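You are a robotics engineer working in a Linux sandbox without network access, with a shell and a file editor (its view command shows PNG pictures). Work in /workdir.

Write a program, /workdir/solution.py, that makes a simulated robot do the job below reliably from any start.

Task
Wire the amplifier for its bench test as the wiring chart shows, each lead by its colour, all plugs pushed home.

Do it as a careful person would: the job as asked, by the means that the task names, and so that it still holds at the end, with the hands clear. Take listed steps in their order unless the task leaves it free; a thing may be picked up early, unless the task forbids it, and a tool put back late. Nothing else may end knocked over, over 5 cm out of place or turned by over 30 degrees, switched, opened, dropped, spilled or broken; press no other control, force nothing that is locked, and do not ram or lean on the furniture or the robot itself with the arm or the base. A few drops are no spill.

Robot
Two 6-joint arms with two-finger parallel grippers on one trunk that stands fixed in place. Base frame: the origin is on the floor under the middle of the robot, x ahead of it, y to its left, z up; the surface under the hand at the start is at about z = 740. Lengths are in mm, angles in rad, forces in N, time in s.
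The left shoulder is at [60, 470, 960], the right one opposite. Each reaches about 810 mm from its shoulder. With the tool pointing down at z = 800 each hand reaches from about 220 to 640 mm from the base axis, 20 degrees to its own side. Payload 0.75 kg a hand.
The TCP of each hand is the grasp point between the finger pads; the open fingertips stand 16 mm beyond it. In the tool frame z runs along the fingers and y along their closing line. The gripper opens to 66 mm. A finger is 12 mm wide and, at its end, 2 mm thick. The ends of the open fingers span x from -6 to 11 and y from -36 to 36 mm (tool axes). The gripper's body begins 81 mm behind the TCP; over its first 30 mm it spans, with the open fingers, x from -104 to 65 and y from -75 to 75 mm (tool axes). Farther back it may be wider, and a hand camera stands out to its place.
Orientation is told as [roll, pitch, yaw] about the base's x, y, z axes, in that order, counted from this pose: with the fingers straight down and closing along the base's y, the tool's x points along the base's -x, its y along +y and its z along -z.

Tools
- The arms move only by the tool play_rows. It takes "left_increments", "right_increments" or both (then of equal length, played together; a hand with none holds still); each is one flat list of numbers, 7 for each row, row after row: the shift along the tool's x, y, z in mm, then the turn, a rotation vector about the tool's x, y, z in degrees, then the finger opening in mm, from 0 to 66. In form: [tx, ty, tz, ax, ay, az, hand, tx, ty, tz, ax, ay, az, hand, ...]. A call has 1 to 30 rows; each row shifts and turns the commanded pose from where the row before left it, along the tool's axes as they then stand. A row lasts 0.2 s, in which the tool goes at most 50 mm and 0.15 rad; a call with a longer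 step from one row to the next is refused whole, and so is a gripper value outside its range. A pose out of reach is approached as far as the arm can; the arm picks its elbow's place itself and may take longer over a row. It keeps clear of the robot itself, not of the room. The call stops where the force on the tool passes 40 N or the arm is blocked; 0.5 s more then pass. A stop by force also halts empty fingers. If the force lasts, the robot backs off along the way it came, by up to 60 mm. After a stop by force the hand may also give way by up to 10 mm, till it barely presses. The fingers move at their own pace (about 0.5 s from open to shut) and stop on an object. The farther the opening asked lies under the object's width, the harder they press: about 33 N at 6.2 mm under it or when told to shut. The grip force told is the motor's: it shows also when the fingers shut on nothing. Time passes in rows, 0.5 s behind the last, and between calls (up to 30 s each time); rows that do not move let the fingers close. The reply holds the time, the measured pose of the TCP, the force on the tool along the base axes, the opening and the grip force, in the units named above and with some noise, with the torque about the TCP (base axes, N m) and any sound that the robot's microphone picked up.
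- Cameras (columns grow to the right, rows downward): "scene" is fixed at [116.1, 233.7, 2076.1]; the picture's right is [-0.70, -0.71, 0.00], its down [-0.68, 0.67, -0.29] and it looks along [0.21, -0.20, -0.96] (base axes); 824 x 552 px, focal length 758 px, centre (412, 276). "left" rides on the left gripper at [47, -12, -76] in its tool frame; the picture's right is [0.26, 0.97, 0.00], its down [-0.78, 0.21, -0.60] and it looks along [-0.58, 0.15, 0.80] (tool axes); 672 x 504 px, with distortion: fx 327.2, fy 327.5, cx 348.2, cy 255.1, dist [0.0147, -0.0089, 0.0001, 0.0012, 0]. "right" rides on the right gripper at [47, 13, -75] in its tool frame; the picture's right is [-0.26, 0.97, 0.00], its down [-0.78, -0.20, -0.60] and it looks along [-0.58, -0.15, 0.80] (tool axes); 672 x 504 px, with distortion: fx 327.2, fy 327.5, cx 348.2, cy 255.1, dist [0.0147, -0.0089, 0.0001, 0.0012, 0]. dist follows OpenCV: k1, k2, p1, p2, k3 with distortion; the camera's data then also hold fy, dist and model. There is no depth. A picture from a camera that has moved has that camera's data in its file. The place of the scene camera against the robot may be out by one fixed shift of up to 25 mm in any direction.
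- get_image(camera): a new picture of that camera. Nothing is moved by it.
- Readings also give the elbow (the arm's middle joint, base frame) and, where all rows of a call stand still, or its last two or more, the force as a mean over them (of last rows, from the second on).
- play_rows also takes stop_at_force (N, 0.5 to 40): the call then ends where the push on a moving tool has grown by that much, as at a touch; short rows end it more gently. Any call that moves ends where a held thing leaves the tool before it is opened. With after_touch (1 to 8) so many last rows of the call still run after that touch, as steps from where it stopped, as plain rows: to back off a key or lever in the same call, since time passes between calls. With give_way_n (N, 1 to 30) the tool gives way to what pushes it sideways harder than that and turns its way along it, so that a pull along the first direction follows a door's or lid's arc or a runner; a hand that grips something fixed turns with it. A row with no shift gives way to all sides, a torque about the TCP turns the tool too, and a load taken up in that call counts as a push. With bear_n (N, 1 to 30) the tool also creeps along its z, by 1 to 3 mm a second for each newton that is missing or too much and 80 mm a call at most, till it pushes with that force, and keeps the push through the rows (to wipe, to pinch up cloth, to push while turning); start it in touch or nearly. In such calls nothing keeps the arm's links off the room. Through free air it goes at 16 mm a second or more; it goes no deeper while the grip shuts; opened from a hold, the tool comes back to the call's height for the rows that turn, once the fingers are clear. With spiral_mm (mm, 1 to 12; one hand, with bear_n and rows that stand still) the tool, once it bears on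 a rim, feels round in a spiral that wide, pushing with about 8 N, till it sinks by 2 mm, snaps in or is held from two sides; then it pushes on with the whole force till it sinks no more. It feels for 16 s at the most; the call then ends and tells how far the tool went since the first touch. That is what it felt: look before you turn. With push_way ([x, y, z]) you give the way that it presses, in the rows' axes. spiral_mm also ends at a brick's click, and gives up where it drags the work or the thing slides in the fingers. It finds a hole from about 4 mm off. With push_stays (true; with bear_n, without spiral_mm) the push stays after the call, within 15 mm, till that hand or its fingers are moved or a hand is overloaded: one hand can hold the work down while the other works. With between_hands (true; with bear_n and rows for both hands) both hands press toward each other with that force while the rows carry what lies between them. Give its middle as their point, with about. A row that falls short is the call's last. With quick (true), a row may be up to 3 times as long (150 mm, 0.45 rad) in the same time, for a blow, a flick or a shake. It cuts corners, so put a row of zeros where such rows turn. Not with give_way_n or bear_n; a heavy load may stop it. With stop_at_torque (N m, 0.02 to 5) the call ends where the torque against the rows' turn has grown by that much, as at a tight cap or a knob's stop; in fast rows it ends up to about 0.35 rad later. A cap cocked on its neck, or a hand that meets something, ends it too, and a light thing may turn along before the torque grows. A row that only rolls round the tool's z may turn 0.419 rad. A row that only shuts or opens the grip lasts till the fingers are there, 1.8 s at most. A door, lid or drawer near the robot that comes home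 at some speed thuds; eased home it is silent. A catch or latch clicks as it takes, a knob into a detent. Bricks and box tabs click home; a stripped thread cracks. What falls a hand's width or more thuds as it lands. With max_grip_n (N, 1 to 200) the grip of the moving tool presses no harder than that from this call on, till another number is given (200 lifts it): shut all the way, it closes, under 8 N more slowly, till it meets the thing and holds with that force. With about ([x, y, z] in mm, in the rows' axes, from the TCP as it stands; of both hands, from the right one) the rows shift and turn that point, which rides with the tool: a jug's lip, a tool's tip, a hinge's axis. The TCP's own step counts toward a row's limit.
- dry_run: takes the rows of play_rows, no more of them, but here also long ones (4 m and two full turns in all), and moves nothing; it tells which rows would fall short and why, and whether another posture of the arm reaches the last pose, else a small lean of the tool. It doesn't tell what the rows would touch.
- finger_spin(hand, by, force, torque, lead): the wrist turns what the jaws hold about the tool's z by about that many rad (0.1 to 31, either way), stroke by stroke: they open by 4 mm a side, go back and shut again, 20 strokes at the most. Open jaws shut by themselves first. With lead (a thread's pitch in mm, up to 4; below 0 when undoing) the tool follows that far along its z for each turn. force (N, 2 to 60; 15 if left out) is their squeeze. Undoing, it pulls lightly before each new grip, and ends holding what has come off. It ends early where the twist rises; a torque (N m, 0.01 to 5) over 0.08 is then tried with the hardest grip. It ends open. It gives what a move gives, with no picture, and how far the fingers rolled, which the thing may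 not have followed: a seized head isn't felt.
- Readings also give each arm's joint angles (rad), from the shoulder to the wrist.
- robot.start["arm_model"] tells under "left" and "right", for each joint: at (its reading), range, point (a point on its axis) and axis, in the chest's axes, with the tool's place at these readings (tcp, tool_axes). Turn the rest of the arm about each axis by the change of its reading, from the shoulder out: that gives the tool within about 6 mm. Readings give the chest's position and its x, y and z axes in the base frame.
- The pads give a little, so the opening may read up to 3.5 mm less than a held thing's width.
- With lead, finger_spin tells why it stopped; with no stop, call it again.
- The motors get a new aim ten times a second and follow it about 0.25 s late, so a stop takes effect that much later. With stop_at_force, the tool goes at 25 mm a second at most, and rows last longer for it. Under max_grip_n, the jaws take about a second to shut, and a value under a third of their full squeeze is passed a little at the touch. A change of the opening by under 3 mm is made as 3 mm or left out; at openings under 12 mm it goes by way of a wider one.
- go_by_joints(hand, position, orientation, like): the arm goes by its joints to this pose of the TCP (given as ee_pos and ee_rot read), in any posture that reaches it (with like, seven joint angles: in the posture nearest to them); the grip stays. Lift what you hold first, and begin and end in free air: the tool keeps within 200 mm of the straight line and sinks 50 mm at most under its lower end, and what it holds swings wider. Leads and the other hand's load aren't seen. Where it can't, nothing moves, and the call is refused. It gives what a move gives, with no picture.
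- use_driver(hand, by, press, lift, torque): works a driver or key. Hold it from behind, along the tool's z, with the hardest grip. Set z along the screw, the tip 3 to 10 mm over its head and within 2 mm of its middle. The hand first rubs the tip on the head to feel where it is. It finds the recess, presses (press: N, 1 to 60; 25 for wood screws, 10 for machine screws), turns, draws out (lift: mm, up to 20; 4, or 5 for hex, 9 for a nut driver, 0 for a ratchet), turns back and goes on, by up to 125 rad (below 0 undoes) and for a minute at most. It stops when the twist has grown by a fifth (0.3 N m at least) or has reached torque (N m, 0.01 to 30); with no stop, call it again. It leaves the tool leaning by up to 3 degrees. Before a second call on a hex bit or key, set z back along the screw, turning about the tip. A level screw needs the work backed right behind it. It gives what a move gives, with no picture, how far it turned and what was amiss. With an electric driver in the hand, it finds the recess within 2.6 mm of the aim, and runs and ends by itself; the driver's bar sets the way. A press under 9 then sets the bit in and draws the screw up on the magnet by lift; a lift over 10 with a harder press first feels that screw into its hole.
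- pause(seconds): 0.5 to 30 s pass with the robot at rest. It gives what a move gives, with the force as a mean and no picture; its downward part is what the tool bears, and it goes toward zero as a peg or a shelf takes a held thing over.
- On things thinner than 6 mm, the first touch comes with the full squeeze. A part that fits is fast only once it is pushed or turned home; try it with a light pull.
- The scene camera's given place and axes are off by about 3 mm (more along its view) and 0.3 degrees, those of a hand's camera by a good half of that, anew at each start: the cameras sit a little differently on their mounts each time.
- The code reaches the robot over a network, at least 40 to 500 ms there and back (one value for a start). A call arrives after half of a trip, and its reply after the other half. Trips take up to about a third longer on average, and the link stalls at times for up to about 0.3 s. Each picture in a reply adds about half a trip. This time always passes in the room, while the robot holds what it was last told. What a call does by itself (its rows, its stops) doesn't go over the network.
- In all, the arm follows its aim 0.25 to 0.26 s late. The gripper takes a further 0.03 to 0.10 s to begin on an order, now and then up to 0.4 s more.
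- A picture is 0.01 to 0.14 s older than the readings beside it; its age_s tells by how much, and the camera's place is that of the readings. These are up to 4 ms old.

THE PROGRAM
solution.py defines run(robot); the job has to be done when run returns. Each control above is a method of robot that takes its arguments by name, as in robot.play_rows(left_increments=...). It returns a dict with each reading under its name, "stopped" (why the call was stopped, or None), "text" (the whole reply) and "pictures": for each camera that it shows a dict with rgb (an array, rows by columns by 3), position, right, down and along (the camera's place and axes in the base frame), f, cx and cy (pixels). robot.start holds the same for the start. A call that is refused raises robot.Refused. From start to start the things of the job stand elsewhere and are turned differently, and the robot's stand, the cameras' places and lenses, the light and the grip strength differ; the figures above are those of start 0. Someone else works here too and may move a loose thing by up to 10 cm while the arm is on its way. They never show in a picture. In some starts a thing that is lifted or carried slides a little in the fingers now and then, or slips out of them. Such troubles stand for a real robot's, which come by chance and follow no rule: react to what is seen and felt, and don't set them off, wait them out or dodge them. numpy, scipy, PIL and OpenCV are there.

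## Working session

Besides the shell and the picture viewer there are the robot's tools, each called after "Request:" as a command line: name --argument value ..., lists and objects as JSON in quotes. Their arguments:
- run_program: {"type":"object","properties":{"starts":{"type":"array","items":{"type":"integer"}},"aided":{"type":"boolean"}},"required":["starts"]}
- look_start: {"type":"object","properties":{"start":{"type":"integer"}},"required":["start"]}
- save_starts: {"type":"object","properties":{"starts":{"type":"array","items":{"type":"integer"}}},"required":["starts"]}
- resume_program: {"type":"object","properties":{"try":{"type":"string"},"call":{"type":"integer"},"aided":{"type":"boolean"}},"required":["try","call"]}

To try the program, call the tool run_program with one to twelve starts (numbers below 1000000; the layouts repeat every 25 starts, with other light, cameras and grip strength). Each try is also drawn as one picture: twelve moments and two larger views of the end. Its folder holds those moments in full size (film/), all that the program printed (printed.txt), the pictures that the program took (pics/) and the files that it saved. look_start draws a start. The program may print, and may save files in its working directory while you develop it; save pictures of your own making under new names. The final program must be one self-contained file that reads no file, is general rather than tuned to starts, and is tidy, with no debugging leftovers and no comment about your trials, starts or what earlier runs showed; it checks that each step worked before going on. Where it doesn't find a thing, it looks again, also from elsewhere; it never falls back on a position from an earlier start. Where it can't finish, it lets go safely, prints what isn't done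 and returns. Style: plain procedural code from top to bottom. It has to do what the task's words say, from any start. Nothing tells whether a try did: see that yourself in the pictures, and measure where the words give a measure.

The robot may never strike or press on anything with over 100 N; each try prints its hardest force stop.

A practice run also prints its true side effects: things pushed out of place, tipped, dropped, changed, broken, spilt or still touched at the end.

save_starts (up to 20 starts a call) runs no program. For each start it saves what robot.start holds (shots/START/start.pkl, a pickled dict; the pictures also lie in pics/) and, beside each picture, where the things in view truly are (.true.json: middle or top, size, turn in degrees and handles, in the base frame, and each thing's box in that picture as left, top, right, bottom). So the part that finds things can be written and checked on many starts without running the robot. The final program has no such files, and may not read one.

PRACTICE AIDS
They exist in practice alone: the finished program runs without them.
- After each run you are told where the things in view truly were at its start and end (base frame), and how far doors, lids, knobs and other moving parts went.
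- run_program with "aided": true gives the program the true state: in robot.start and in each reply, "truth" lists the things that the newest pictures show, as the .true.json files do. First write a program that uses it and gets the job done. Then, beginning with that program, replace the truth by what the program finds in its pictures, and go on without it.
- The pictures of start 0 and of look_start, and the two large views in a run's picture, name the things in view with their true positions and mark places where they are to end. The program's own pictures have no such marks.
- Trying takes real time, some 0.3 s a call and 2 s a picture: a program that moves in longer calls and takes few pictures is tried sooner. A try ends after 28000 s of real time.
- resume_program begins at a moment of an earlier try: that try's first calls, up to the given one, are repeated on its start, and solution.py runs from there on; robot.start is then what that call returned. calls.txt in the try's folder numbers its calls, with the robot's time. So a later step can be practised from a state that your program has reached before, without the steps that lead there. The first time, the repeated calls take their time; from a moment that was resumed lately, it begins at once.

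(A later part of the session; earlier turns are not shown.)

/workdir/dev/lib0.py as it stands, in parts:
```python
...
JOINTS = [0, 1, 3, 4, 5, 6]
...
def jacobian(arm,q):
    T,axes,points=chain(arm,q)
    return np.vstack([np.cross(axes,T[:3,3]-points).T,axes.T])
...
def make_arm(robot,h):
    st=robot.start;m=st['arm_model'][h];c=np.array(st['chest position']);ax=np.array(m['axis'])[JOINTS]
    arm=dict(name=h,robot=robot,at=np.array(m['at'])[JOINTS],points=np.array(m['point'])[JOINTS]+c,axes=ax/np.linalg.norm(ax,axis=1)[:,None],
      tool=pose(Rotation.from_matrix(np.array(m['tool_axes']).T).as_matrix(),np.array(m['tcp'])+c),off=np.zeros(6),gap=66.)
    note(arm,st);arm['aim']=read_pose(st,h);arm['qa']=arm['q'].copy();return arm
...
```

```bash
cd /workdir; cat > dev/a5.py <<'E'
import pickle,numpy as np,sys
np.set_printoptions(precision=1,suppress=True,linewidth=220)
G=pickle.load(open(sys.argv[1],'rb'))
G=[e for e in G if 'hand' in e]
q0=G[0]['q'];a0=G[0]['qa']
for e in G:
    h=e['hand'];r=e['r']
    print(e['tag'],(e['qa']-a0)*1e3,(e['q']-q0)*1e3,(np.array(r[h+'_joint angles'])*1e3).round(0),r[h+'_ft_torque'],r[h+'_contact_force'])
print(G[3]['r']['text'])
E
python3 dev/a5.py runs/008_start1/log.pkl
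```

```text
back [0. 0. 0. 0. 0. 0.] [0. 0. 0. 0. 0. 0.] [ 777.  627.    0. 1651. -586.  607. 1127.] [0.18, 0.13, 0.15] [8.2, -8.2, -6.3]
j3 [ 0.   0.  -0.   1.5  0.  -0. ] [ 3.1 -2.1  3.1 -4.9 -0.4  7.2] [ 778.  625.    0. 1655. -588.  606. 1131.] [0.15, 0.11, 0.14] [8.1, -7.3, -5.0]
j3 [-0. -0. -0.  3.  0. -0.] [ 3.3 -2.5  3.5 -4.9 -0.3  7.4] [ 780.  623.    0. 1655. -588.  606. 1131.] [0.13, 0.08, 0.13] [7.6, -6.5, -4.6]
j3 [ 0.  -0.  -0.   4.5  0.  -0. ] [ 2.8 -3.4  4.4 -3.2 -2.3  5.5] [ 780.  623.    0. 1655. -588.  606. 1131.] [0.13, 0.06, 0.09] [4.1, -3.8, -4.0]
j3 [ 0. -0.  0.  6.  0.  0.] [ 2.6 -3.4  4.  -2.8 -2.   4.9] [ 780.  623.    0. 1655. -588.  606. 1131.] [0.14, 0.06, 0.1] [3.5, -2.7, -4.1]
j3 [ 0.  -0.   0.   7.5 -0.   0. ] [ 3.1 -3.7  3.3 11.8 -0.6  0.8] [ 780.  623.    0. 1655. -572.  604. 1126.] [0.13, 0.01, 0.06] [0.8, -1.2, -4.7]
j3 [ 0. -0.  0.  9.  0. -0.] [ 2.8 -4.6  4.2 11.8 -2.9  0.5] [ 780.  621.    0. 1655. -572.  604. 1126.] [0.14, 0.07, 0.09] [3.3, -3.2, -4.8]
j3 [ 0.  -0.   0.  10.5  0.  -0. ] [ 2.8 -4.7  3.4 12.4 -2.2 -0.2] [ 780.  621.    0. 1655. -572.  604. 1126.] [0.14, 0.07, 0.1] [3.0, -2.6, -3.6]
j3 [-0. -0.  0. 12.  0. -0.] [ 3.  -4.2  1.7 13.4 -1.1 -1.3] [ 780.  621.    0. 1655. -572.  604. 1126.] [0.17, 0.06, 0.06] [2.7, -3.0, -3.6]
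j3 [-0.  -0.   0.  13.5 -0.  -0. ] [ 3.1 -4.5  1.3 14.1 -0.6 -0.2] [ 780.  621.    0. 1655. -572.  604. 1127.] [0.13, 0.04, 0.02] [3.6, -3.3, -3.9]
j3 [-0. -0.  0. 15. -0. -0.] [ 4.6 -5.4  2.6 14.9 -2.1  0.6] [ 782.  621.    0. 1655. -572.  604. 1129.] [-0.03, -0.03, -0.06] [3.5, -1.6, -3.5]
j3 [ 0.  -0.   0.  16.5  0.   0. ] [ 5.2 -6.   3.6 11.2 -3.   4.5] [ 782.  620.    0. 1655. -572.  604. 1129.] [-0.01, 0.0, -0.05] [3.1, -2.6, -4.4]
j3 [ 0. -0.  0. 18.  0.  0.] [ 5.2 -6.1  3.4 12.2 -3.  10.7] [ 782.  620.    0. 1655. -572.  604. 1136.] [0.2, 0.09, 0.11] [3.4, -2.8, -4.2]
j3 [ 0.  -0.   0.  19.5 -0.   0. ] [ 5.3 -6.4  3.  12.7 -2.5 10.2] [ 782.  620.    0. 1655. -572.  604. 1136.] [0.15, 0.09, 0.11] [3.5, -3.2, -2.5]
j3 [ 0. -0.  0. 21.  0.  0.] [ 5.9 -6.6  2.  12.4 -1.8 16. ] [ 784.  620.    0. 1655. -574.  602. 1143.] [0.21, 0.13, 0.13] [7.4, -7.1, -2.9]
j3 [ 0.  -0.   0.  22.5  0.   0. ] [ 6.1 -6.8  2.3 12.2 -1.9 16.3] [ 784.  620.    0. 1655. -574.  602. 1143.] [0.22, 0.13, 0.12] [7.5, -6.1, -3.4]
j3 [ 0. -0.  0. 24.  0.  0.] [ 6.6 -7.2  3.   8.6 -2.8 19.9] [ 784.  618.    0. 1656. -576.  602. 1145.] [0.17, 0.12, 0.12] [5.9, -5.4, -3.4]
j3 [ 0.  -0.   0.  25.5 -0.   0. ] [ 6.9 -7.2  3.   8.5 -2.6 20.2] [ 784.  618.    0. 1656. -576.  602. 1145.] [0.21, 0.16, 0.13] [4.7, -4.7, -2.0]
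j3 [ 0. -0.  0. 27.  0.  0.] [ 6.4 -7.9  4.1 15.4 -4.4 18.6] [ 784.  618.    0. 1656. -571.  602. 1145.] [-0.2, -0.14, -0.14] [1.0, -0.1, -3.6]
j3 [ 0.  -0.   0.  28.5 -0.  -0. ] [ 6.7 -8.3  4.  15.7 -3.9 18.5] [ 784.  618.    0. 1656. -571.  602. 1145.] [-0.21, -0.15, -0.1] [2.1, -0.5, -3.8]
j3 [ 0. -0.  0. 30. -0. -0.] [ 7.1 -8.6  4.5 18.2 -4.7 22.2] [ 784.  618.    0. 1656. -565.  602. 1145.] [-0.07, -0.06, -0.07] [1.0, -0.1, -3.1]
j3 [ 0.  -0.   0.  31.5 -0.  -0. ] [ 7.6 -8.8  4.1 18.5 -3.9 22.2] [ 784.  618.    0. 1656. -565.  602. 1145.] [-0.09, -0.07, -0.06] [0.2, -0.8, -3.3]
j3 [ 0. -0.  0. 33. -0. -0.] [ 7.7 -9.2  4.4 19.2 -4.6 20. ] [ 785.  618.    0. 1655. -565.  602. 1145.] [-0.1, -0.07, -0.13] [1.7, 0.2, -3.1]
j3 [ 0.  -0.   0.  31.5 -0.  -0. ] [ 8.2 -9.1  3.4 19.2 -2.8 21.9] [ 785.  616.    0. 1655. -565.  602. 1145.] [-0.1, -0.12, -0.09] [1.4, -0.5, -3.0]
j3 [ 0. -0.  0. 30. -0. -0.] [ 8.3 -9.2  3.  19.4 -2.4 21.7] [ 785.  616.    0. 1655. -565.  602. 1145.] [-0.11, -0.08, -0.11] [1.5, -1.7, -2.9]
j3 [ 0.  -0.   0.  28.5 -0.  -0. ] [ 8.5 -9.   1.8 18.9 -2.3 21.1] [ 785.  616.    0. 1655. -565.  602. 1145.] [-0.09, -0.1, -0.06] [1.3, -0.3, -2.8]
j3 [ 0. -0.  0. 27. -0. -0.] [ 7.6 -9.6  1.8 24.3 -3.1 15.6] [ 785.  616.    0. 1655. -564.  602. 1143.] [-0.1, -0.09, -0.07] [0.6, -0.8, -3.7]
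j3 [ 0.  -0.   0.  25.5 -0.  -0. ] [ 7.8 -9.7  1.9 22.6 -3.7 12.7] [ 785.  616.    0. 1655. -564.  602. 1140.] [-0.15, 0.03, 0.01] [-0.8, 0.9, -2.8]
j3 [ 0. -0.  0. 24. -0. -0.] [  8.1 -10.1   1.8  21.4  -3.6  13.9] [ 785.  616.    0. 1655. -564.  602. 1140.] [-0.12, -0.02, -0.02] [-1.0, 0.9, -3.1]
j3 [ 0.  -0.   0.  22.5 -0.  -0. ] [  8.5 -10.    1.5  21.4  -3.2  14.2] [ 785.  616.    0. 1655. -564.  602. 1140.] [-0.16, 0.0, -0.01] [-0.2, 0.7, -2.0]
j3 [ 0. -0.  0. 21. -0. -0.] [ 8.5 -9.8  0.8 21.8 -2.8 13.7] [ 785.  616.    0. 1653. -564.  602. 1140.] [-0.1, 0.0, 0.05] [2.6, -2.0, -2.4]
j3 [ 0.  -0.   0.  19.5 -0.  -0. ] [  8.1 -10.4   1.   22.8  -3.5  10.6] [ 785.  614.    0. 1653. -564.  602. 1138.] [-0.04, 0.03, 0.03] [1.6, -2.3, -3.2]
j3 [ 0. -0.  0. 18. -0. -0.] [  7.9 -10.8   1.3  22.9  -3.5  10.4] [ 785.  614.    0. 1653. -564.  602. 1138.] [-0.04, 0.0, -0.02] [1.3, -2.1, -2.5]
j3 [ 0.  -0.   0.  16.5 -0.  -0. ] [  8.  -11.3   1.9  19.7  -2.4   8.6] [ 785.  614.    0. 1653. -565.  602. 1134.] [0.06, 0.09, 0.1] [2.4, -3.4, -2.4]
j3 [ 0. -0.  0. 15. -0. -0.] [  7.9 -12.1   3.5  18.   -4.2   6.6] [ 785.  614.    0. 1655. -565.  602. 1131.] [-0.02, -0.01, -0.03] [2.7, -3.2, -3.8]
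j3 [ 0.  -0.   0.  13.5 -0.  -0. ] [  7.7 -12.1   3.1  18.4  -4.    6. ] [ 785.  614.    0. 1655. -565.  602. 1131.] [0.0, 0.05, 0.1] [2.8, -3.0, -2.0]
j3 [ 0. -0.  0. 12. -0. -0.] [  7.7 -12.4   3.1  18.5  -3.8   5.8] [ 785.  614.    0. 1655. -565.  602. 1131.] [0.04, 0.05, 0.06] [3.2, -2.6, -2.6]
j4 [ 0.  -0.   0.  12.   1.5 -0. ] [  7.7 -13.    2.2  16.   -2.7   4.8] [ 784.  614.    0. 1655. -571.  602. 1131.] [-0.23, -0.04, -0.09] [0.4, -0.9, -3.5]
j4 [ 0. -0.  0. 12.  3. -0.] [  7.1 -12.5   1.9  10.3  -3.4   7.3] [ 785.  613.    0. 1655. -576.  604. 1134.] [-0.12, -0.02, -0.08] [3.7, -2.0, -2.6]
j4 [ 0.  -0.   0.  12.   4.5 -0. ] [  7.1 -12.7   1.9  10.5  -3.2   7.1] [ 785.  613.    0. 1655. -576.  604. 1134.] [-0.2, -0.09, -0.12] [-1.6, 0.0, -2.5]
j4 [ 0. -0.  0. 12.  6. -0.] [  7.3 -12.9   1.5  10.9  -2.6   6.7] [ 785.  613.    0. 1655. -576.  604. 1136.] [-0.1, 0.01, 0.01] [2.8, -2.7, -1.9]
j4 [ 0.  -0.   0.  12.   7.5 -0. ] [  7.1 -13.1   1.8  10.8  -2.9   6.6] [ 784.  613.    0. 1655. -576.  604. 1136.] [-0.08, -0.04, 0.0] [2.1, -2.5, -2.9]
j4 [ 0. -0.  0. 12.  9. -0.] [  7.5 -13.    1.8  10.1   2.6   7.6] [ 784.  613.    0. 1655. -576.  607. 1134.] [-0.2, -0.1, -0.11] [1.7, -1.4, -3.4]
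j4 [ 0.  -0.   0.  12.  10.5 -0. ] [  7.4 -13.4   2.1  10.2   2.6   7.3] [ 784.  613.    0. 1655. -576.  609. 1134.] [-0.18, -0.12, -0.12] [2.2, -1.4, -3.1]
j4 [ 0. -0.  0. 12. 12. -0.] [  7.2 -13.8   2.5  10.3   2.6   7.1] [ 784.  613.    0. 1655. -576.  609. 1134.] [-0.01, 0.07, 0.05] [4.6, -6.2, -1.8]
j4 [ 0.  -0.   0.  12.  13.5 -0. ] [  7.2 -13.9   3.2   9.8   2.1   7.6] [ 784.  613.    0. 1655. -576.  609. 1134.] [0.02, 0.06, 0.1] [5.5, -5.1, -2.1]
j4 [ 0. -0.  0. 12. 15. -0.] [  7.8 -13.6   1.6   8.9  12.7  10.2] [ 784.  611.    0. 1656. -576.  616. 1136.] [-0.27, -0.02, -0.06] [0.2, 0.4, -2.2]
j4 [ 0.  -0.   0.  12.  16.5 -0. ] [  7.5 -14.2   2.3   8.9  12.5  10. ] [ 784.  611.    0. 1655. -576.  618. 1136.] [-0.26, -0.07, -0.11] [0.6, -0.4, -2.2]
j4 [ 0. -0.  0. 12. 18. -0.] [  7.5 -14.6   2.3   9.3  12.9   9.6] [ 784.  611.    0. 1655. -576.  618. 1136.] [-0.25, -0.09, -0.04] [0.3, -0.5, -2.6]
j4 [ 0.  -0.   0.  12.  19.5 -0. ] [  7.4 -14.6   1.9   9.6  13.2   9. ] [ 784.  611.    0. 1655. -576.  618. 1136.] [-0.23, -0.03, -0.09] [-0.5, -1.4, -2.2]
j4 [ 0. -0.  0. 12. 21. -0.] [  7.5 -14.3   0.9   9.4  14.8   9.1] [ 784.  611.    0. 1655. -576.  618. 1136.] [-0.23, -0.11, -0.13] [-2.4, 2.1, -2.2]
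j4 [ 0.  -0.   0.  12.  22.5 -0. ] [  7.2 -15.3   3.2   8.5  18.1   8.1] [ 784.  611.    0. 1655. -576.  625. 1134.] [-0.21, -0.14, -0.13] [-1.0, 0.6, -2.5]
j4 [ 0. -0.  0. 12. 24. -0.] [  7.  -15.6   2.8   9.   18.5   7.3] [ 784.  611.    0. 1655. -576.  625. 1133.] [-0.05, -0.05, 0.0] [-0.9, 0.2, -1.4]
j0 [ 1. -0.  0. 12. 24. -0.] [  7.  -15.6   2.8   9.   18.5   7.3] [ 784.  611.    0. 1655. -576.  625. 1133.] [-0.07, 0.03, 0.04] [1.6, -2.2, -1.4]
j0 [ 2. -0.  0. 12. 24. -0.] [  6.9 -15.6   2.5   9.4  18.8   6.7] [ 784.  611.    0. 1655. -576.  625. 1133.] [-0.08, -0.01, 0.01] [1.3, -1.2, -2.2]
j0 [ 3. -0.  0. 12. 24. -0.] [  7.3 -15.8   3.2   5.3  18.5  12.6] [ 784.  611.    0. 1655. -578.  625. 1136.] [-0.06, 0.02, 0.04] [0.9, -0.2, -1.0]
j0 [ 4. -0.  0. 12. 24. -0.] [  7.5 -15.9   2.8   5.5  18.9  12.4] [ 784.  611.    0. 1655. -578.  625. 1136.] [-0.06, 0.01, 0.04] [1.1, -0.5, -0.9]
j0 [ 5. -0.  0. 12. 24. -0.] [  8.8 -15.7   2.4   6.8  17.9  12.5] [ 785.  611.    0. 1655. -578.  625. 1138.] [-0.18, -0.01, -0.06] [3.8, -2.8, -2.7]
j0 [ 6. -0.  0. 12. 24. -0.] [  8.8 -15.7   2.4   6.8  17.9  12.5] [ 785.  611.    0. 1655. -578.  625. 1138.] [-0.25, -0.1, -0.11] [0.8, 0.6, -2.3]
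j0 [ 7. -0.  0. 12. 24. -0.] [  9.  -15.7   2.    7.1  18.3  12.3] [ 785.  609.    0. 1655. -578.  625. 1138.] [-0.2, -0.09, -0.1] [0.6, 0.9, -2.1]
j0 [ 8. -0.  0. 12. 24. -0.] [ 11.  -16.5   2.3   7.   19.6  14. ] [ 789.  609.    0. 1655. -579.  625. 1141.] [-0.13, 0.0, 0.05] [2.8, -0.9, -0.9]
j0 [ 9. -0.  0. 12. 24. -0.] [ 11.2 -16.7   2.6   6.8  19.5  14.3] [ 789.  609.    0. 1655. -579.  625. 1141.] [-0.16, -0.08, -0.11] [-2.0, 1.5, -1.4]
j0 [10. -0.  0. 12. 24. -0.] [ 13.7 -16.6   3.2   3.6  17.5  15.9] [ 791.  609.    0. 1655. -581.  625. 1141.] [-0.21, -0.07, 0.01] [2.5, -0.7, -1.9]
j0 [ 9. -0.  0. 12. 24. -0.] [ 14.9 -15.9   1.5   4.4  20.7  15. ] [ 792.  609.    0. 1655. -581.  627. 1141.] [-0.16, -0.01, 0.02] [1.4, -1.8, -2.4]
j0 [ 8. -0.  0. 12. 24. -0.] [ 14.4 -16.4   2.2   5.5  20.9  10.2] [ 792.  609.    0. 1655. -581.  627. 1138.] [-0.16, -0.14, -0.14] [-1.3, 1.1, -2.1]
j0 [ 7. -0.  0. 12. 24. -0.] [ 15.  -15.9   0.4   5.1  23.5   9.7] [ 792.  609.    0. 1655. -581.  627. 1136.] [-0.15, -0.1, -0.09] [0.4, -0.8, -1.9]
j0 [ 6. -0.  0. 12. 24. -0.] [ 14.8 -16.1   0.8   5.   23.3   9.6] [ 792.  609.    0. 1655. -581.  628. 1136.] [-0.04, 0.0, 0.05] [0.7, -0.8, -1.1]
j0 [ 5. -0.  0. 12. 24. -0.] [ 14.5 -16.4   1.8   1.5  21.8  12.6] [ 791.  609.    0. 1655. -581.  627. 1134.] [0.01, 0.02, 0.03] [0.5, -1.4, -1.4]
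j0 [ 4. -0.  0. 12. 24. -0.] [ 13.9 -16.1   1.1   1.9  21.8  11.6] [ 791.  609.    0. 1655. -581.  627. 1134.] [0.05, -0.04, 0.02] [1.3, -1.2, -1.1]
j0 [ 3. -0.  0. 12. 24. -0.] [ 11.6 -16.7   1.5  12.7  21.1   7.6] [ 789.  609.    0. 1653. -572.  628. 1134.] [-0.2, -0.09, -0.07] [-1.4, 1.4, -1.9]
j0 [ 2. -0.  0. 12. 24. -0.] [ 10.9 -17.8   2.9  12.7  20.6   7.1] [ 787.  609.    0. 1653. -572.  628. 1133.] [-0.19, -0.13, -0.13] [-4.4, 3.7, -2.2]
j0 [ 1. -0.  0. 12. 24. -0.] [  8.1 -17.    0.5  14.7  23.    2.4] [ 785.  609.    0. 1653. -571.  628. 1129.] [-0.19, -0.11, -0.12] [-1.0, 1.2, -1.4]
j0 [ 0. -0.  0. 12. 24. -0.] [  7.6 -17.4   0.8  14.8  22.8   1.8] [ 785.  609.    0. 1653. -571.  628. 1129.] [-0.08, -0.1, -0.08] [-0.4, 0.0, -1.5]
j0 [-1. -0.  0. 12. 24. -0.] [  4.9 -17.6  -0.2  15.4  24.3   2.2] [ 782.  609.    0. 1653. -571.  628. 1127.] [0.0, 0.0, -0.02] [0.2, -1.5, -0.9]
j0 [-2. -0.  0. 12. 24. -0.] [  4.7 -17.4  -0.5  15.5  24.4   1.8] [ 782.  609.    0. 1653. -571.  628. 1127.] [0.0, 0.03, 0.0] [0.2, -0.7, -1.6]
still [-2. -0.  0. 12. 24. -0.] [  4.5 -17.4  -0.9  15.9  24.7   1.3] [ 782.  607.    0. 1653. -571.  628. 1127.] [-0.01, 0.0, 0.01] [0.0, -0.3, -0.5]
still [-2. -0.  0. 12. 24. -0.] [  4.5 -17.6  -0.9  16.   24.9   1.1] [ 782.  607.    0. 1653. -571.  628. 1127.] [0.02, -0.02, 0.0] [-0.2, -1.2, -2.4]
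still [-2. -0.  0. 12. 24. -0.] [  4.4 -17.4  -1.3  16.2  24.9   0.8] [ 782.  607.    0. 1653. -571.  628. 1127.] [-0.01, -0.04, 0.02] [0.5, -0.7, -1.1]
still [-2. -0.  0. 12. 24. -0.] [  4.4 -17.6  -1.3  16.4  25.1   0.5] [ 782.  607.    0. 1653. -571.  628. 1127.] [-0.03, -0.05, -0.02] [0.4, 0.7, -1.5]
clock: 101.3
left_ee_pos: [470.4, 152.8, 795.4]
left_ee_rot: [0.047, -0.463, -0.105]
left_contact_force: [4.1, -3.8, -4.0]
left_ft_torque: [0.13, 0.06, 0.09]
left_finger_gap: 11.8
left_grip_force: 33.1
left_joint angles: [0.78, 0.623, 0.0, 1.655, -0.588, 0.606, 1.131]
left_elbow: [218.9, 313.1, 1169.0]
right_ee_pos: [328.7, -420.6, 946.0]
right_ee_rot: [-0.004, 0.016, 0.0]
right_contact_force: [0.7, 0.9, -0.1]
right_ft_torque: [0.01, -0.03, -0.01]
right_finger_gap: 65.9
right_grip_force: 0.0
right_joint angles: [0.183, -0.19, 0.0, 2.175, -0.002, 1.175, 0.183]
right_elbow: [62.1, -470.1, 1266.0]
left joints allow a turn about the tool's z of: [4.189, -1.92]
chest position: [-0.1, -0.0, 960.0]
chest axes: [[1.0, 0.0, 0.0], [0.0, 1.0, 0.0], [0.0, 0.0, 1.0]]
```

```bash
cd /workdir; cat > dev/a6.py <<'E'
import sys;exec(open('dev/lib0.py').read())
np.set_printoptions(precision=2,suppress=True,linewidth=220)
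G0=pickle.load(open('runs/006_start1/log.pkl','rb'))
class Rb: start=G0[0]['r']
L=make_arm(Rb,'left')
G=pickle.load(open(sys.argv[1],'rb'))
G=[e for e in G if 'hand' in e]
q0=G[0]['q'];a0=G[0]['qa']
import matplotlib
E
python3 -c "import matplotlib" ; sed -i '$d' dev/a6.py; cat >> dev/a6.py <<'E'
for e in G:
    h=e['hand'];r=e['r'];J=jacobian(L,e['q']);J[:3]/=1000
    tau=-J.T@np.r_[r[h+'_contact_force'],r[h+'_ft_torque']]
    print(e['tag'],((e['qa']-a0)*1e3).round(1),(np.array(r[h+'_joint angles'])*1e3).round(0)[JOINTS],tau,r[h+'_ee_pos'],r[h+'_ee_rot'])
E
python3 dev/a6.py runs/008_start1/log.pkl
```

```text
back [0. 0. 0. 0. 0. 0.] [ 777.  627. 1651. -586.  607. 1127.] [-0.63 -1.55  2.28  0.09  1.59 -0.05] [471.6, 153.5, 794.7] [0.049, -0.461, -0.105]
j3 [ 0.   0.  -0.   1.5  0.  -0. ] [ 778.  625. 1655. -588.  606. 1131.] [-0.29 -0.96  2.43  0.19  1.49 -0.06] [470.5, 152.9, 795.1] [0.049, -0.463, -0.105]
j3 [-0. -0. -0.  3.  0. -0.] [ 780.  623. 1655. -588.  606. 1131.] [-0.13 -0.87  2.24  0.2   1.35 -0.06] [470.4, 152.9, 795.2] [0.049, -0.463, -0.105]
j3 [ 0.  -0.  -0.   4.5  0.  -0. ] [ 780.  623. 1655. -588.  606. 1131.] [-0.17 -1.27  0.79  0.03  0.67 -0.02] [470.4, 152.8, 795.4] [0.047, -0.463, -0.105]
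j3 [ 0. -0.  0.  6.  0.  0.] [ 780.  623. 1655. -588.  606. 1131.] [ 0.1  -1.53  0.3   0.01  0.41 -0.03] [470.5, 152.8, 795.5] [0.047, -0.463, -0.105]
j3 [ 0.  -0.   0.   7.5 -0.   0. ] [ 780.  623. 1655. -572.  604. 1126.] [-0.18 -2.28 -0.94 -0.17 -0.01  0.  ] [469.1, 152.1, 795.1] [0.04, -0.456, -0.096]
j3 [ 0. -0.  0.  9.  0. -0.] [ 780.  621. 1655. -572.  604. 1126.] [-0.17 -1.86  0.17 -0.06  0.47 -0.02] [469.2, 151.9, 795.4] [0.038, -0.457, -0.096]
j3 [ 0.  -0.   0.  10.5  0.  -0. ] [ 780.  621. 1655. -572.  604. 1126.] [-0.01 -1.35  0.28 -0.01  0.38 -0.03] [469.3, 151.8, 795.6] [0.038, -0.457, -0.096]
j3 [-0. -0.  0. 12.  0. -0.] [ 780.  621. 1655. -572.  604. 1126.] [-0.31 -1.36  0.29 -0.01  0.43  0.02] [469.5, 151.5, 795.8] [0.038, -0.457, -0.096]
j3 [-0.  -0.   0.  13.5 -0.  -0. ] [ 780.  621. 1655. -572.  604. 1127.] [-0.18 -1.33  0.56  0.07  0.59  0.04] [469.5, 151.4, 796.0] [0.037, -0.457, -0.094]
j3 [-0. -0.  0. 15. -0. -0.] [ 782.  621. 1655. -572.  604. 1129.] [ 0.4  -1.17  0.37  0.15  0.47  0.04] [468.8, 150.7, 796.1] [0.035, -0.457, -0.094]
j3 [ 0.  -0.   0.  16.5  0.   0. ] [ 782.  620. 1655. -572.  604. 1129.] [-0.12 -1.6   0.23  0.01  0.57  0.04] [468.8, 150.6, 796.3] [0.035, -0.459, -0.094]
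j3 [ 0. -0.  0. 18.  0.  0.] [ 782.  620. 1655. -572.  604. 1136.] [ 0.05 -1.65  0.2   0.01  0.35 -0.01] [468.8, 150.5, 796.4] [0.031, -0.459, -0.086]
j3 [ 0.  -0.   0.  19.5 -0.   0. ] [ 782.  620. 1655. -572.  604. 1136.] [-0.08 -0.68  0.87  0.05  0.53 -0.03] [468.8, 150.4, 796.6] [0.031, -0.459, -0.086]
j3 [ 0. -0.  0. 21.  0.  0.] [ 784.  620. 1655. -574.  602. 1143.] [-0.41 -0.06  2.73  0.25  1.42 -0.02] [468.9, 150.0, 797.0] [0.028, -0.46, -0.08]
j3 [ 0.  -0.   0.  22.5  0.   0. ] [ 784.  620. 1655. -574.  602. 1143.] [ 0.03 -0.43  2.34  0.29  1.22 -0.01] [468.8, 150.0, 797.0] [0.028, -0.46, -0.08]
j3 [ 0. -0.  0. 24.  0.  0.] [ 784.  618. 1656. -576.  602. 1145.] [-0.2  -0.66  1.78  0.14  1.03 -0.03] [468.9, 149.9, 797.2] [0.028, -0.462, -0.08]
j3 [ 0.  -0.   0.  25.5 -0.   0. ] [ 784.  618. 1656. -576.  602. 1145.] [-0.29 -0.21  1.63  0.11  0.82 -0.02] [468.8, 149.8, 797.2] [0.028, -0.462, -0.08]
j3 [ 0. -0.  0. 27.  0.  0.] [ 784.  618. 1656. -571.  602. 1145.] [ 0.14 -1.49 -0.52 -0.02  0.24  0.04] [468.2, 149.6, 797.0] [0.023, -0.459, -0.075]
j3 [ 0.  -0.   0.  28.5 -0.  -0. ] [ 784.  618. 1656. -571.  602. 1145.] [ 0.37 -1.4  -0.17  0.03  0.37 -0.  ] [468.1, 149.5, 797.2] [0.023, -0.459, -0.075]
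j3 [ 0. -0.  0. 30. -0. -0.] [ 784.  618. 1656. -565.  602. 1145.] [ 0.21 -1.38 -0.53 -0.01  0.09  0.03] [467.7, 149.2, 797.1] [0.019, -0.458, -0.069]
j3 [ 0.  -0.   0.  31.5 -0.  -0. ] [ 784.  618. 1656. -565.  602. 1145.] [-0.32 -1.47 -0.59 -0.14  0.18  0.01] [467.6, 149.0, 797.3] [0.019, -0.458, -0.069]
j3 [ 0. -0.  0. 33. -0. -0.] [ 785.  618. 1655. -565.  602. 1145.] [ 0.5  -1.3  -0.39  0.09  0.13  0.07] [467.5, 148.8, 797.4] [0.019, -0.458, -0.071]
j3 [ 0.  -0.   0.  31.5 -0.  -0. ] [ 785.  616. 1655. -565.  602. 1145.] [ 0.16 -1.17 -0.22  0.04  0.24  0.04] [467.5, 148.7, 797.6] [0.019, -0.458, -0.069]
j3 [ 0. -0.  0. 30. -0. -0.] [ 785.  616. 1655. -565.  602. 1145.] [-0.32 -0.99  0.13 -0.    0.48  0.05] [467.5, 148.6, 797.7] [0.019, -0.458, -0.069]
j3 [ 0.  -0.   0.  28.5 -0.  -0. ] [ 785.  616. 1655. -565.  602. 1145.] [ 0.24 -1.13 -0.27  0.03  0.18  0.02] [467.8, 148.3, 798.0] [0.019, -0.459, -0.07]
j3 [ 0. -0.  0. 27. -0. -0.] [ 785.  616. 1655. -564.  602. 1143.] [-0.2  -1.61 -0.58 -0.11  0.21  0.02] [467.7, 148.2, 798.1] [0.017, -0.457, -0.07]
j3 [ 0.  -0.   0.  25.5 -0.  -0. ] [ 785.  616. 1655. -564.  602. 1140.] [ 0.12 -1.55 -1.19 -0.27 -0.2  -0.08] [467.8, 148.1, 798.2] [0.019, -0.458, -0.075]
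j3 [ 0. -0.  0. 24. -0. -0.] [ 785.  616. 1655. -564.  602. 1140.] [ 0.03 -1.72 -1.31 -0.24 -0.22 -0.04] [467.9, 148.0, 798.5] [0.019, -0.459, -0.075]
j3 [ 0.  -0.   0.  22.5 -0.  -0. ] [ 785.  616. 1655. -564.  602. 1140.] [ 0.21 -1.02 -0.71 -0.16 -0.07 -0.06] [467.8, 147.8, 798.5] [0.019, -0.459, -0.075]
j3 [ 0. -0.  0. 21. -0. -0.] [ 785.  616. 1653. -564.  602. 1140.] [ 0.07 -0.64  0.57 -0.03  0.52 -0.09] [467.9, 147.7, 798.6] [0.019, -0.459, -0.075]
j3 [ 0.  -0.   0.  19.5 -0.  -0. ] [ 785.  614. 1653. -564.  602. 1138.] [-0.39 -1.2   0.09 -0.15  0.43 -0.04] [468.0, 147.7, 798.8] [0.019, -0.459, -0.077]
j3 [ 0. -0.  0. 18. -0. -0.] [ 785.  614. 1653. -564.  602. 1138.] [-0.46 -0.88  0.19 -0.09  0.43  0.  ] [468.0, 147.8, 798.9] [0.019, -0.459, -0.077]
j3 [ 0.  -0.   0.  16.5 -0.  -0. ] [ 785.  614. 1653. -565.  602. 1134.] [-0.52 -0.69  0.71 -0.1   0.58 -0.06] [468.1, 148.2, 799.1] [0.023, -0.46, -0.082]
j3 [ 0. -0.  0. 15. -0. -0.] [ 785.  614. 1655. -565.  602. 1131.] [-0.47 -1.27  0.45 -0.03  0.67  0.02] [468.1, 148.3, 799.2] [0.024, -0.461, -0.086]
j3 [ 0.  -0.   0.  13.5 -0.  -0. ] [ 785.  614. 1655. -565.  602. 1131.] [-0.22 -0.41  0.9  -0.04  0.61 -0.09] [468.2, 148.3, 799.3] [0.024, -0.461, -0.086]
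j3 [ 0. -0.  0. 12. -0. -0.] [ 785.  614. 1655. -565.  602. 1131.] [ 0.03 -0.75  0.69  0.04  0.52 -0.04] [468.2, 148.3, 799.4] [0.024, -0.461, -0.086]
j4 [ 0.  -0.   0.  12.   1.5 -0. ] [ 784.  614. 1655. -571.  602. 1131.] [-0.33 -1.47 -0.5  -0.21  0.32 -0.02] [468.7, 148.3, 800.1] [0.026, -0.463, -0.089]
j4 [ 0. -0.  0. 12.  3. -0.] [ 785.  613. 1655. -576.  604. 1134.] [ 0.29 -0.6   0.83  0.15  0.65  0.02] [469.5, 148.6, 800.2] [0.028, -0.466, -0.091]
j4 [ 0.  -0.   0.  12.   4.5 -0. ] [ 785.  613. 1655. -576.  604. 1134.] [-0.63 -1.27 -0.95 -0.25  0.07  0.02] [469.5, 148.6, 800.3] [0.028, -0.466, -0.091]
j4 [ 0. -0.  0. 12.  6. -0.] [ 785.  613. 1655. -576.  604. 1136.] [-0.2  -0.3   0.94  0.    0.69 -0.05] [469.5, 148.5, 800.5] [0.028, -0.466, -0.091]
j4 [ 0.  -0.   0.  12.   7.5 -0. ] [ 784.  613. 1655. -576.  604. 1136.] [-0.35 -0.9   0.43 -0.06  0.58 -0.04] [469.5, 148.6, 800.5] [0.028, -0.466, -0.091]
j4 [ 0. -0.  0. 12.  9. -0.] [ 784.  613. 1655. -576.  607. 1134.] [-0.14 -1.19  0.02 -0.04  0.51  0.01] [469.1, 149.5, 800.3] [0.033, -0.464, -0.091]
j4 [ 0.  -0.   0.  12.  10.5 -0. ] [ 784.  613. 1655. -576.  609. 1134.] [ 0.01 -0.98  0.24  0.05  0.54  0.03] [469.1, 149.6, 800.4] [0.033, -0.464, -0.091]
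j4 [ 0. -0.  0. 12. 12. -0.] [ 784.  613. 1655. -576.  609. 1134.] [-1.01  0.25  2.26  0.03  1.35 -0.05] [469.1, 149.7, 800.5] [0.033, -0.464, -0.091]
j4 [ 0.  -0.   0.  12.  13.5 -0. ] [ 784.  613. 1655. -576.  609. 1134.] [-0.23  0.06  2.1   0.14  1.15 -0.08] [469.0, 149.8, 800.4] [0.033, -0.464, -0.091]
j4 [ 0. -0.  0. 12. 15. -0.] [ 784.  611. 1656. -576.  616. 1136.] [ 0.17 -0.95 -0.49 -0.17  0.13 -0.07] [468.6, 151.2, 800.4] [0.041, -0.461, -0.089]
j4 [ 0.  -0.   0.  12.  16.5 -0. ] [ 784.  611. 1655. -576.  618. 1136.] [-0.08 -0.79 -0.15 -0.1   0.33 -0.02] [468.6, 151.4, 800.5] [0.041, -0.461, -0.089]
j4 [ 0. -0.  0. 12. 18. -0.] [ 784.  611. 1655. -576.  618. 1136.] [-0.15 -1.01 -0.31 -0.18  0.29 -0.08] [468.6, 151.4, 800.7] [0.041, -0.461, -0.089]
j4 [ 0.  -0.   0.  12.  19.5 -0. ] [ 784.  611. 1655. -576.  618. 1136.] [-0.82 -0.85 -0.23 -0.26  0.4  -0.02] [468.7, 151.4, 800.8] [0.041, -0.461, -0.089]
j4 [ 0. -0.  0. 12. 21. -0.] [ 784.  611. 1655. -576.  618. 1136.] [-0.04 -1.4  -1.58 -0.24 -0.32  0.01] [468.8, 151.4, 800.9] [0.042, -0.461, -0.089]
j4 [ 0.  -0.   0.  12.  22.5 -0. ] [ 784.  611. 1655. -576.  625. 1134.] [-0.2  -1.22 -0.9  -0.15  0.03  0.02] [468.3, 152.7, 800.7] [0.047, -0.459, -0.091]
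j4 [ 0. -0.  0. 12. 24. -0.] [ 784.  611. 1655. -576.  625. 1133.] [-0.2  -0.77 -0.63 -0.15 -0.08 -0.02] [468.4, 152.7, 800.9] [0.047, -0.459, -0.091]
j0 [ 1. -0.  0. 12. 24. -0.] [ 784.  611. 1655. -576.  625. 1133.] [-0.35 -0.26  0.61 -0.08  0.5  -0.07] [468.4, 152.7, 800.9] [0.047, -0.459, -0.091]
j0 [ 2. -0.  0. 12. 24. -0.] [ 784.  611. 1655. -576.  625. 1133.] [-0.07 -0.78  0.08 -0.07  0.31 -0.04] [468.5, 152.7, 801.0] [0.047, -0.459, -0.091]
j0 [ 3. -0.  0. 12. 24. -0.] [ 784.  611. 1655. -578.  625. 1136.] [ 0.24 -0.36  0.02 -0.04  0.09 -0.06] [468.6, 152.8, 801.1] [0.047, -0.461, -0.089]
j0 [ 4. -0.  0. 12. 24. -0.] [ 784.  611. 1655. -578.  625. 1136.] [ 0.18 -0.25  0.19 -0.02  0.17 -0.06] [468.6, 152.7, 801.2] [0.047, -0.461, -0.089]
j0 [ 5. -0.  0. 12. 24. -0.] [ 785.  611. 1655. -578.  625. 1138.] [ 0.01 -0.51  1.07  0.07  0.86 -0.03] [468.2, 151.8, 801.2] [0.045, -0.461, -0.089]
j0 [ 6. -0.  0. 12. 24. -0.] [ 785.  611. 1655. -578.  625. 1138.] [ 0.39 -0.91 -0.37 -0.02  0.16 -0.01] [468.2, 151.8, 801.2] [0.045, -0.461, -0.089]
j0 [ 7. -0.  0. 12. 24. -0.] [ 785.  609. 1655. -578.  625. 1138.] [ 0.46 -0.91 -0.49 -0.    0.05 -0.  ] [468.2, 151.7, 801.3] [0.045, -0.461, -0.089]
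j0 [ 8. -0.  0. 12. 24. -0.] [ 789.  609. 1655. -579.  625. 1141.] [ 0.58  0.04  0.8   0.09  0.4  -0.1 ] [467.5, 151.1, 801.6] [0.045, -0.461, -0.089]
j0 [ 9. -0.  0. 12. 24. -0.] [ 789.  609. 1655. -579.  625. 1141.] [-0.14 -0.94 -1.16 -0.18 -0.24  0.03] [467.4, 151.1, 801.6] [0.045, -0.461, -0.089]
j0 [10. -0.  0. 12. 24. -0.] [ 791.  609. 1655. -581.  625. 1141.] [ 0.53 -0.42  0.48  0.04  0.42 -0.1 ] [466.9, 150.0, 801.6] [0.045, -0.463, -0.093]
j0 [ 9. -0.  0. 12. 24. -0.] [ 792.  609. 1655. -581.  627. 1141.] [-0.26 -0.75  0.26 -0.15  0.48 -0.09] [466.6, 149.7, 801.6] [0.047, -0.462, -0.094]
j0 [ 8. -0.  0. 12. 24. -0.] [ 792.  609. 1655. -581.  627. 1138.] [-0.11 -1.13 -1.03 -0.11 -0.11  0.05] [466.5, 150.0, 801.6] [0.049, -0.461, -0.098]
j0 [ 7. -0.  0. 12. 24. -0.] [ 792.  609. 1655. -581.  627. 1136.] [-0.29 -0.66 -0.06 -0.06  0.32  0.01] [466.6, 149.9, 801.8] [0.051, -0.461, -0.099]
j0 [ 6. -0.  0. 12. 24. -0.] [ 792.  609. 1655. -581.  628. 1136.] [-0.05 -0.37  0.1  -0.07  0.17 -0.06] [466.6, 150.0, 801.8] [0.051, -0.461, -0.099]
j0 [ 5. -0.  0. 12. 24. -0.] [ 791.  609. 1655. -581.  627. 1134.] [-0.38 -0.53  0.07 -0.1   0.23 -0.02] [466.9, 150.2, 801.9] [0.051, -0.463, -0.099]
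j0 [ 4. -0.  0. 12. 24. -0.] [ 791.  609. 1655. -581.  627. 1134.] [-0.05 -0.29  0.32  0.06  0.24  0.  ] [467.2, 150.3, 801.9] [0.051, -0.463, -0.099]
j0 [ 3. -0.  0. 12. 24. -0.] [ 789.  609. 1653. -572.  628. 1134.] [ 0.05 -1.08 -1.08 -0.19 -0.18 -0.03] [466.9, 150.7, 801.6] [0.045, -0.458, -0.091]
j0 [ 2. -0.  0. 12. 24. -0.] [ 787.  609. 1653. -572.  628. 1133.] [-0.03 -1.81 -2.54 -0.34 -0.78  0.03] [466.9, 151.1, 801.8] [0.045, -0.458, -0.091]
j0 [ 1. -0.  0. 12. 24. -0.] [ 785.  609. 1653. -571.  628. 1129.] [ 0.05 -0.75 -0.77 -0.08 -0.08  0.02] [468.0, 152.1, 801.9] [0.047, -0.457, -0.091]
j0 [ 0. -0.  0. 12. 24. -0.] [ 785.  609. 1653. -571.  628. 1129.] [-0.21 -0.69 -0.42 -0.05  0.07  0.04] [468.1, 152.3, 802.0] [0.047, -0.457, -0.091]
j0 [-1. -0.  0. 12. 24. -0.] [ 782.  609. 1653. -571.  628. 1127.] [-0.57 -0.27  0.18 -0.07  0.27  0.02] [469.1, 153.4, 802.3] [0.047, -0.457, -0.087]
j0 [-2. -0.  0. 12. 24. -0.] [ 782.  609. 1653. -571.  628. 1127.] [-0.22 -0.74 -0.26 -0.1   0.08  0.  ] [469.2, 153.4, 802.3] [0.047, -0.457, -0.087]
still [-2. -0.  0. 12. 24. -0.] [ 782.  607. 1653. -571.  628. 1127.] [-0.11 -0.22 -0.06 -0.05  0.05 -0.01] [469.3, 153.4, 802.4] [0.047, -0.457, -0.087]
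still [-2. -0.  0. 12. 24. -0.] [ 782.  607. 1653. -571.  628. 1127.] [-0.55 -1.12 -0.44 -0.17  0.13  0.01] [469.3, 153.4, 802.5] [0.047, -0.457, -0.087]
still [-2. -0.  0. 12. 24. -0.] [ 782.  607. 1653. -571.  628. 1127.] [-0.11 -0.4   0.03 -0.03  0.14 -0.02] [469.4, 153.4, 802.5] [0.047, -0.457, -0.087]
still [-2. -0.  0. 12. 24. -0.] [ 782.  607. 1653. -571.  628. 1127.] [ 0.39 -0.75 -0.46  0.02 -0.1   0.  ] [469.4, 153.4, 802.6] [0.047, -0.457, -0.087]Traceback (most recent call last):
  File "<string>", line 1, in <module>
    import matplotlib
ModuleNotFoundError: No module named 'matplotlib'
```

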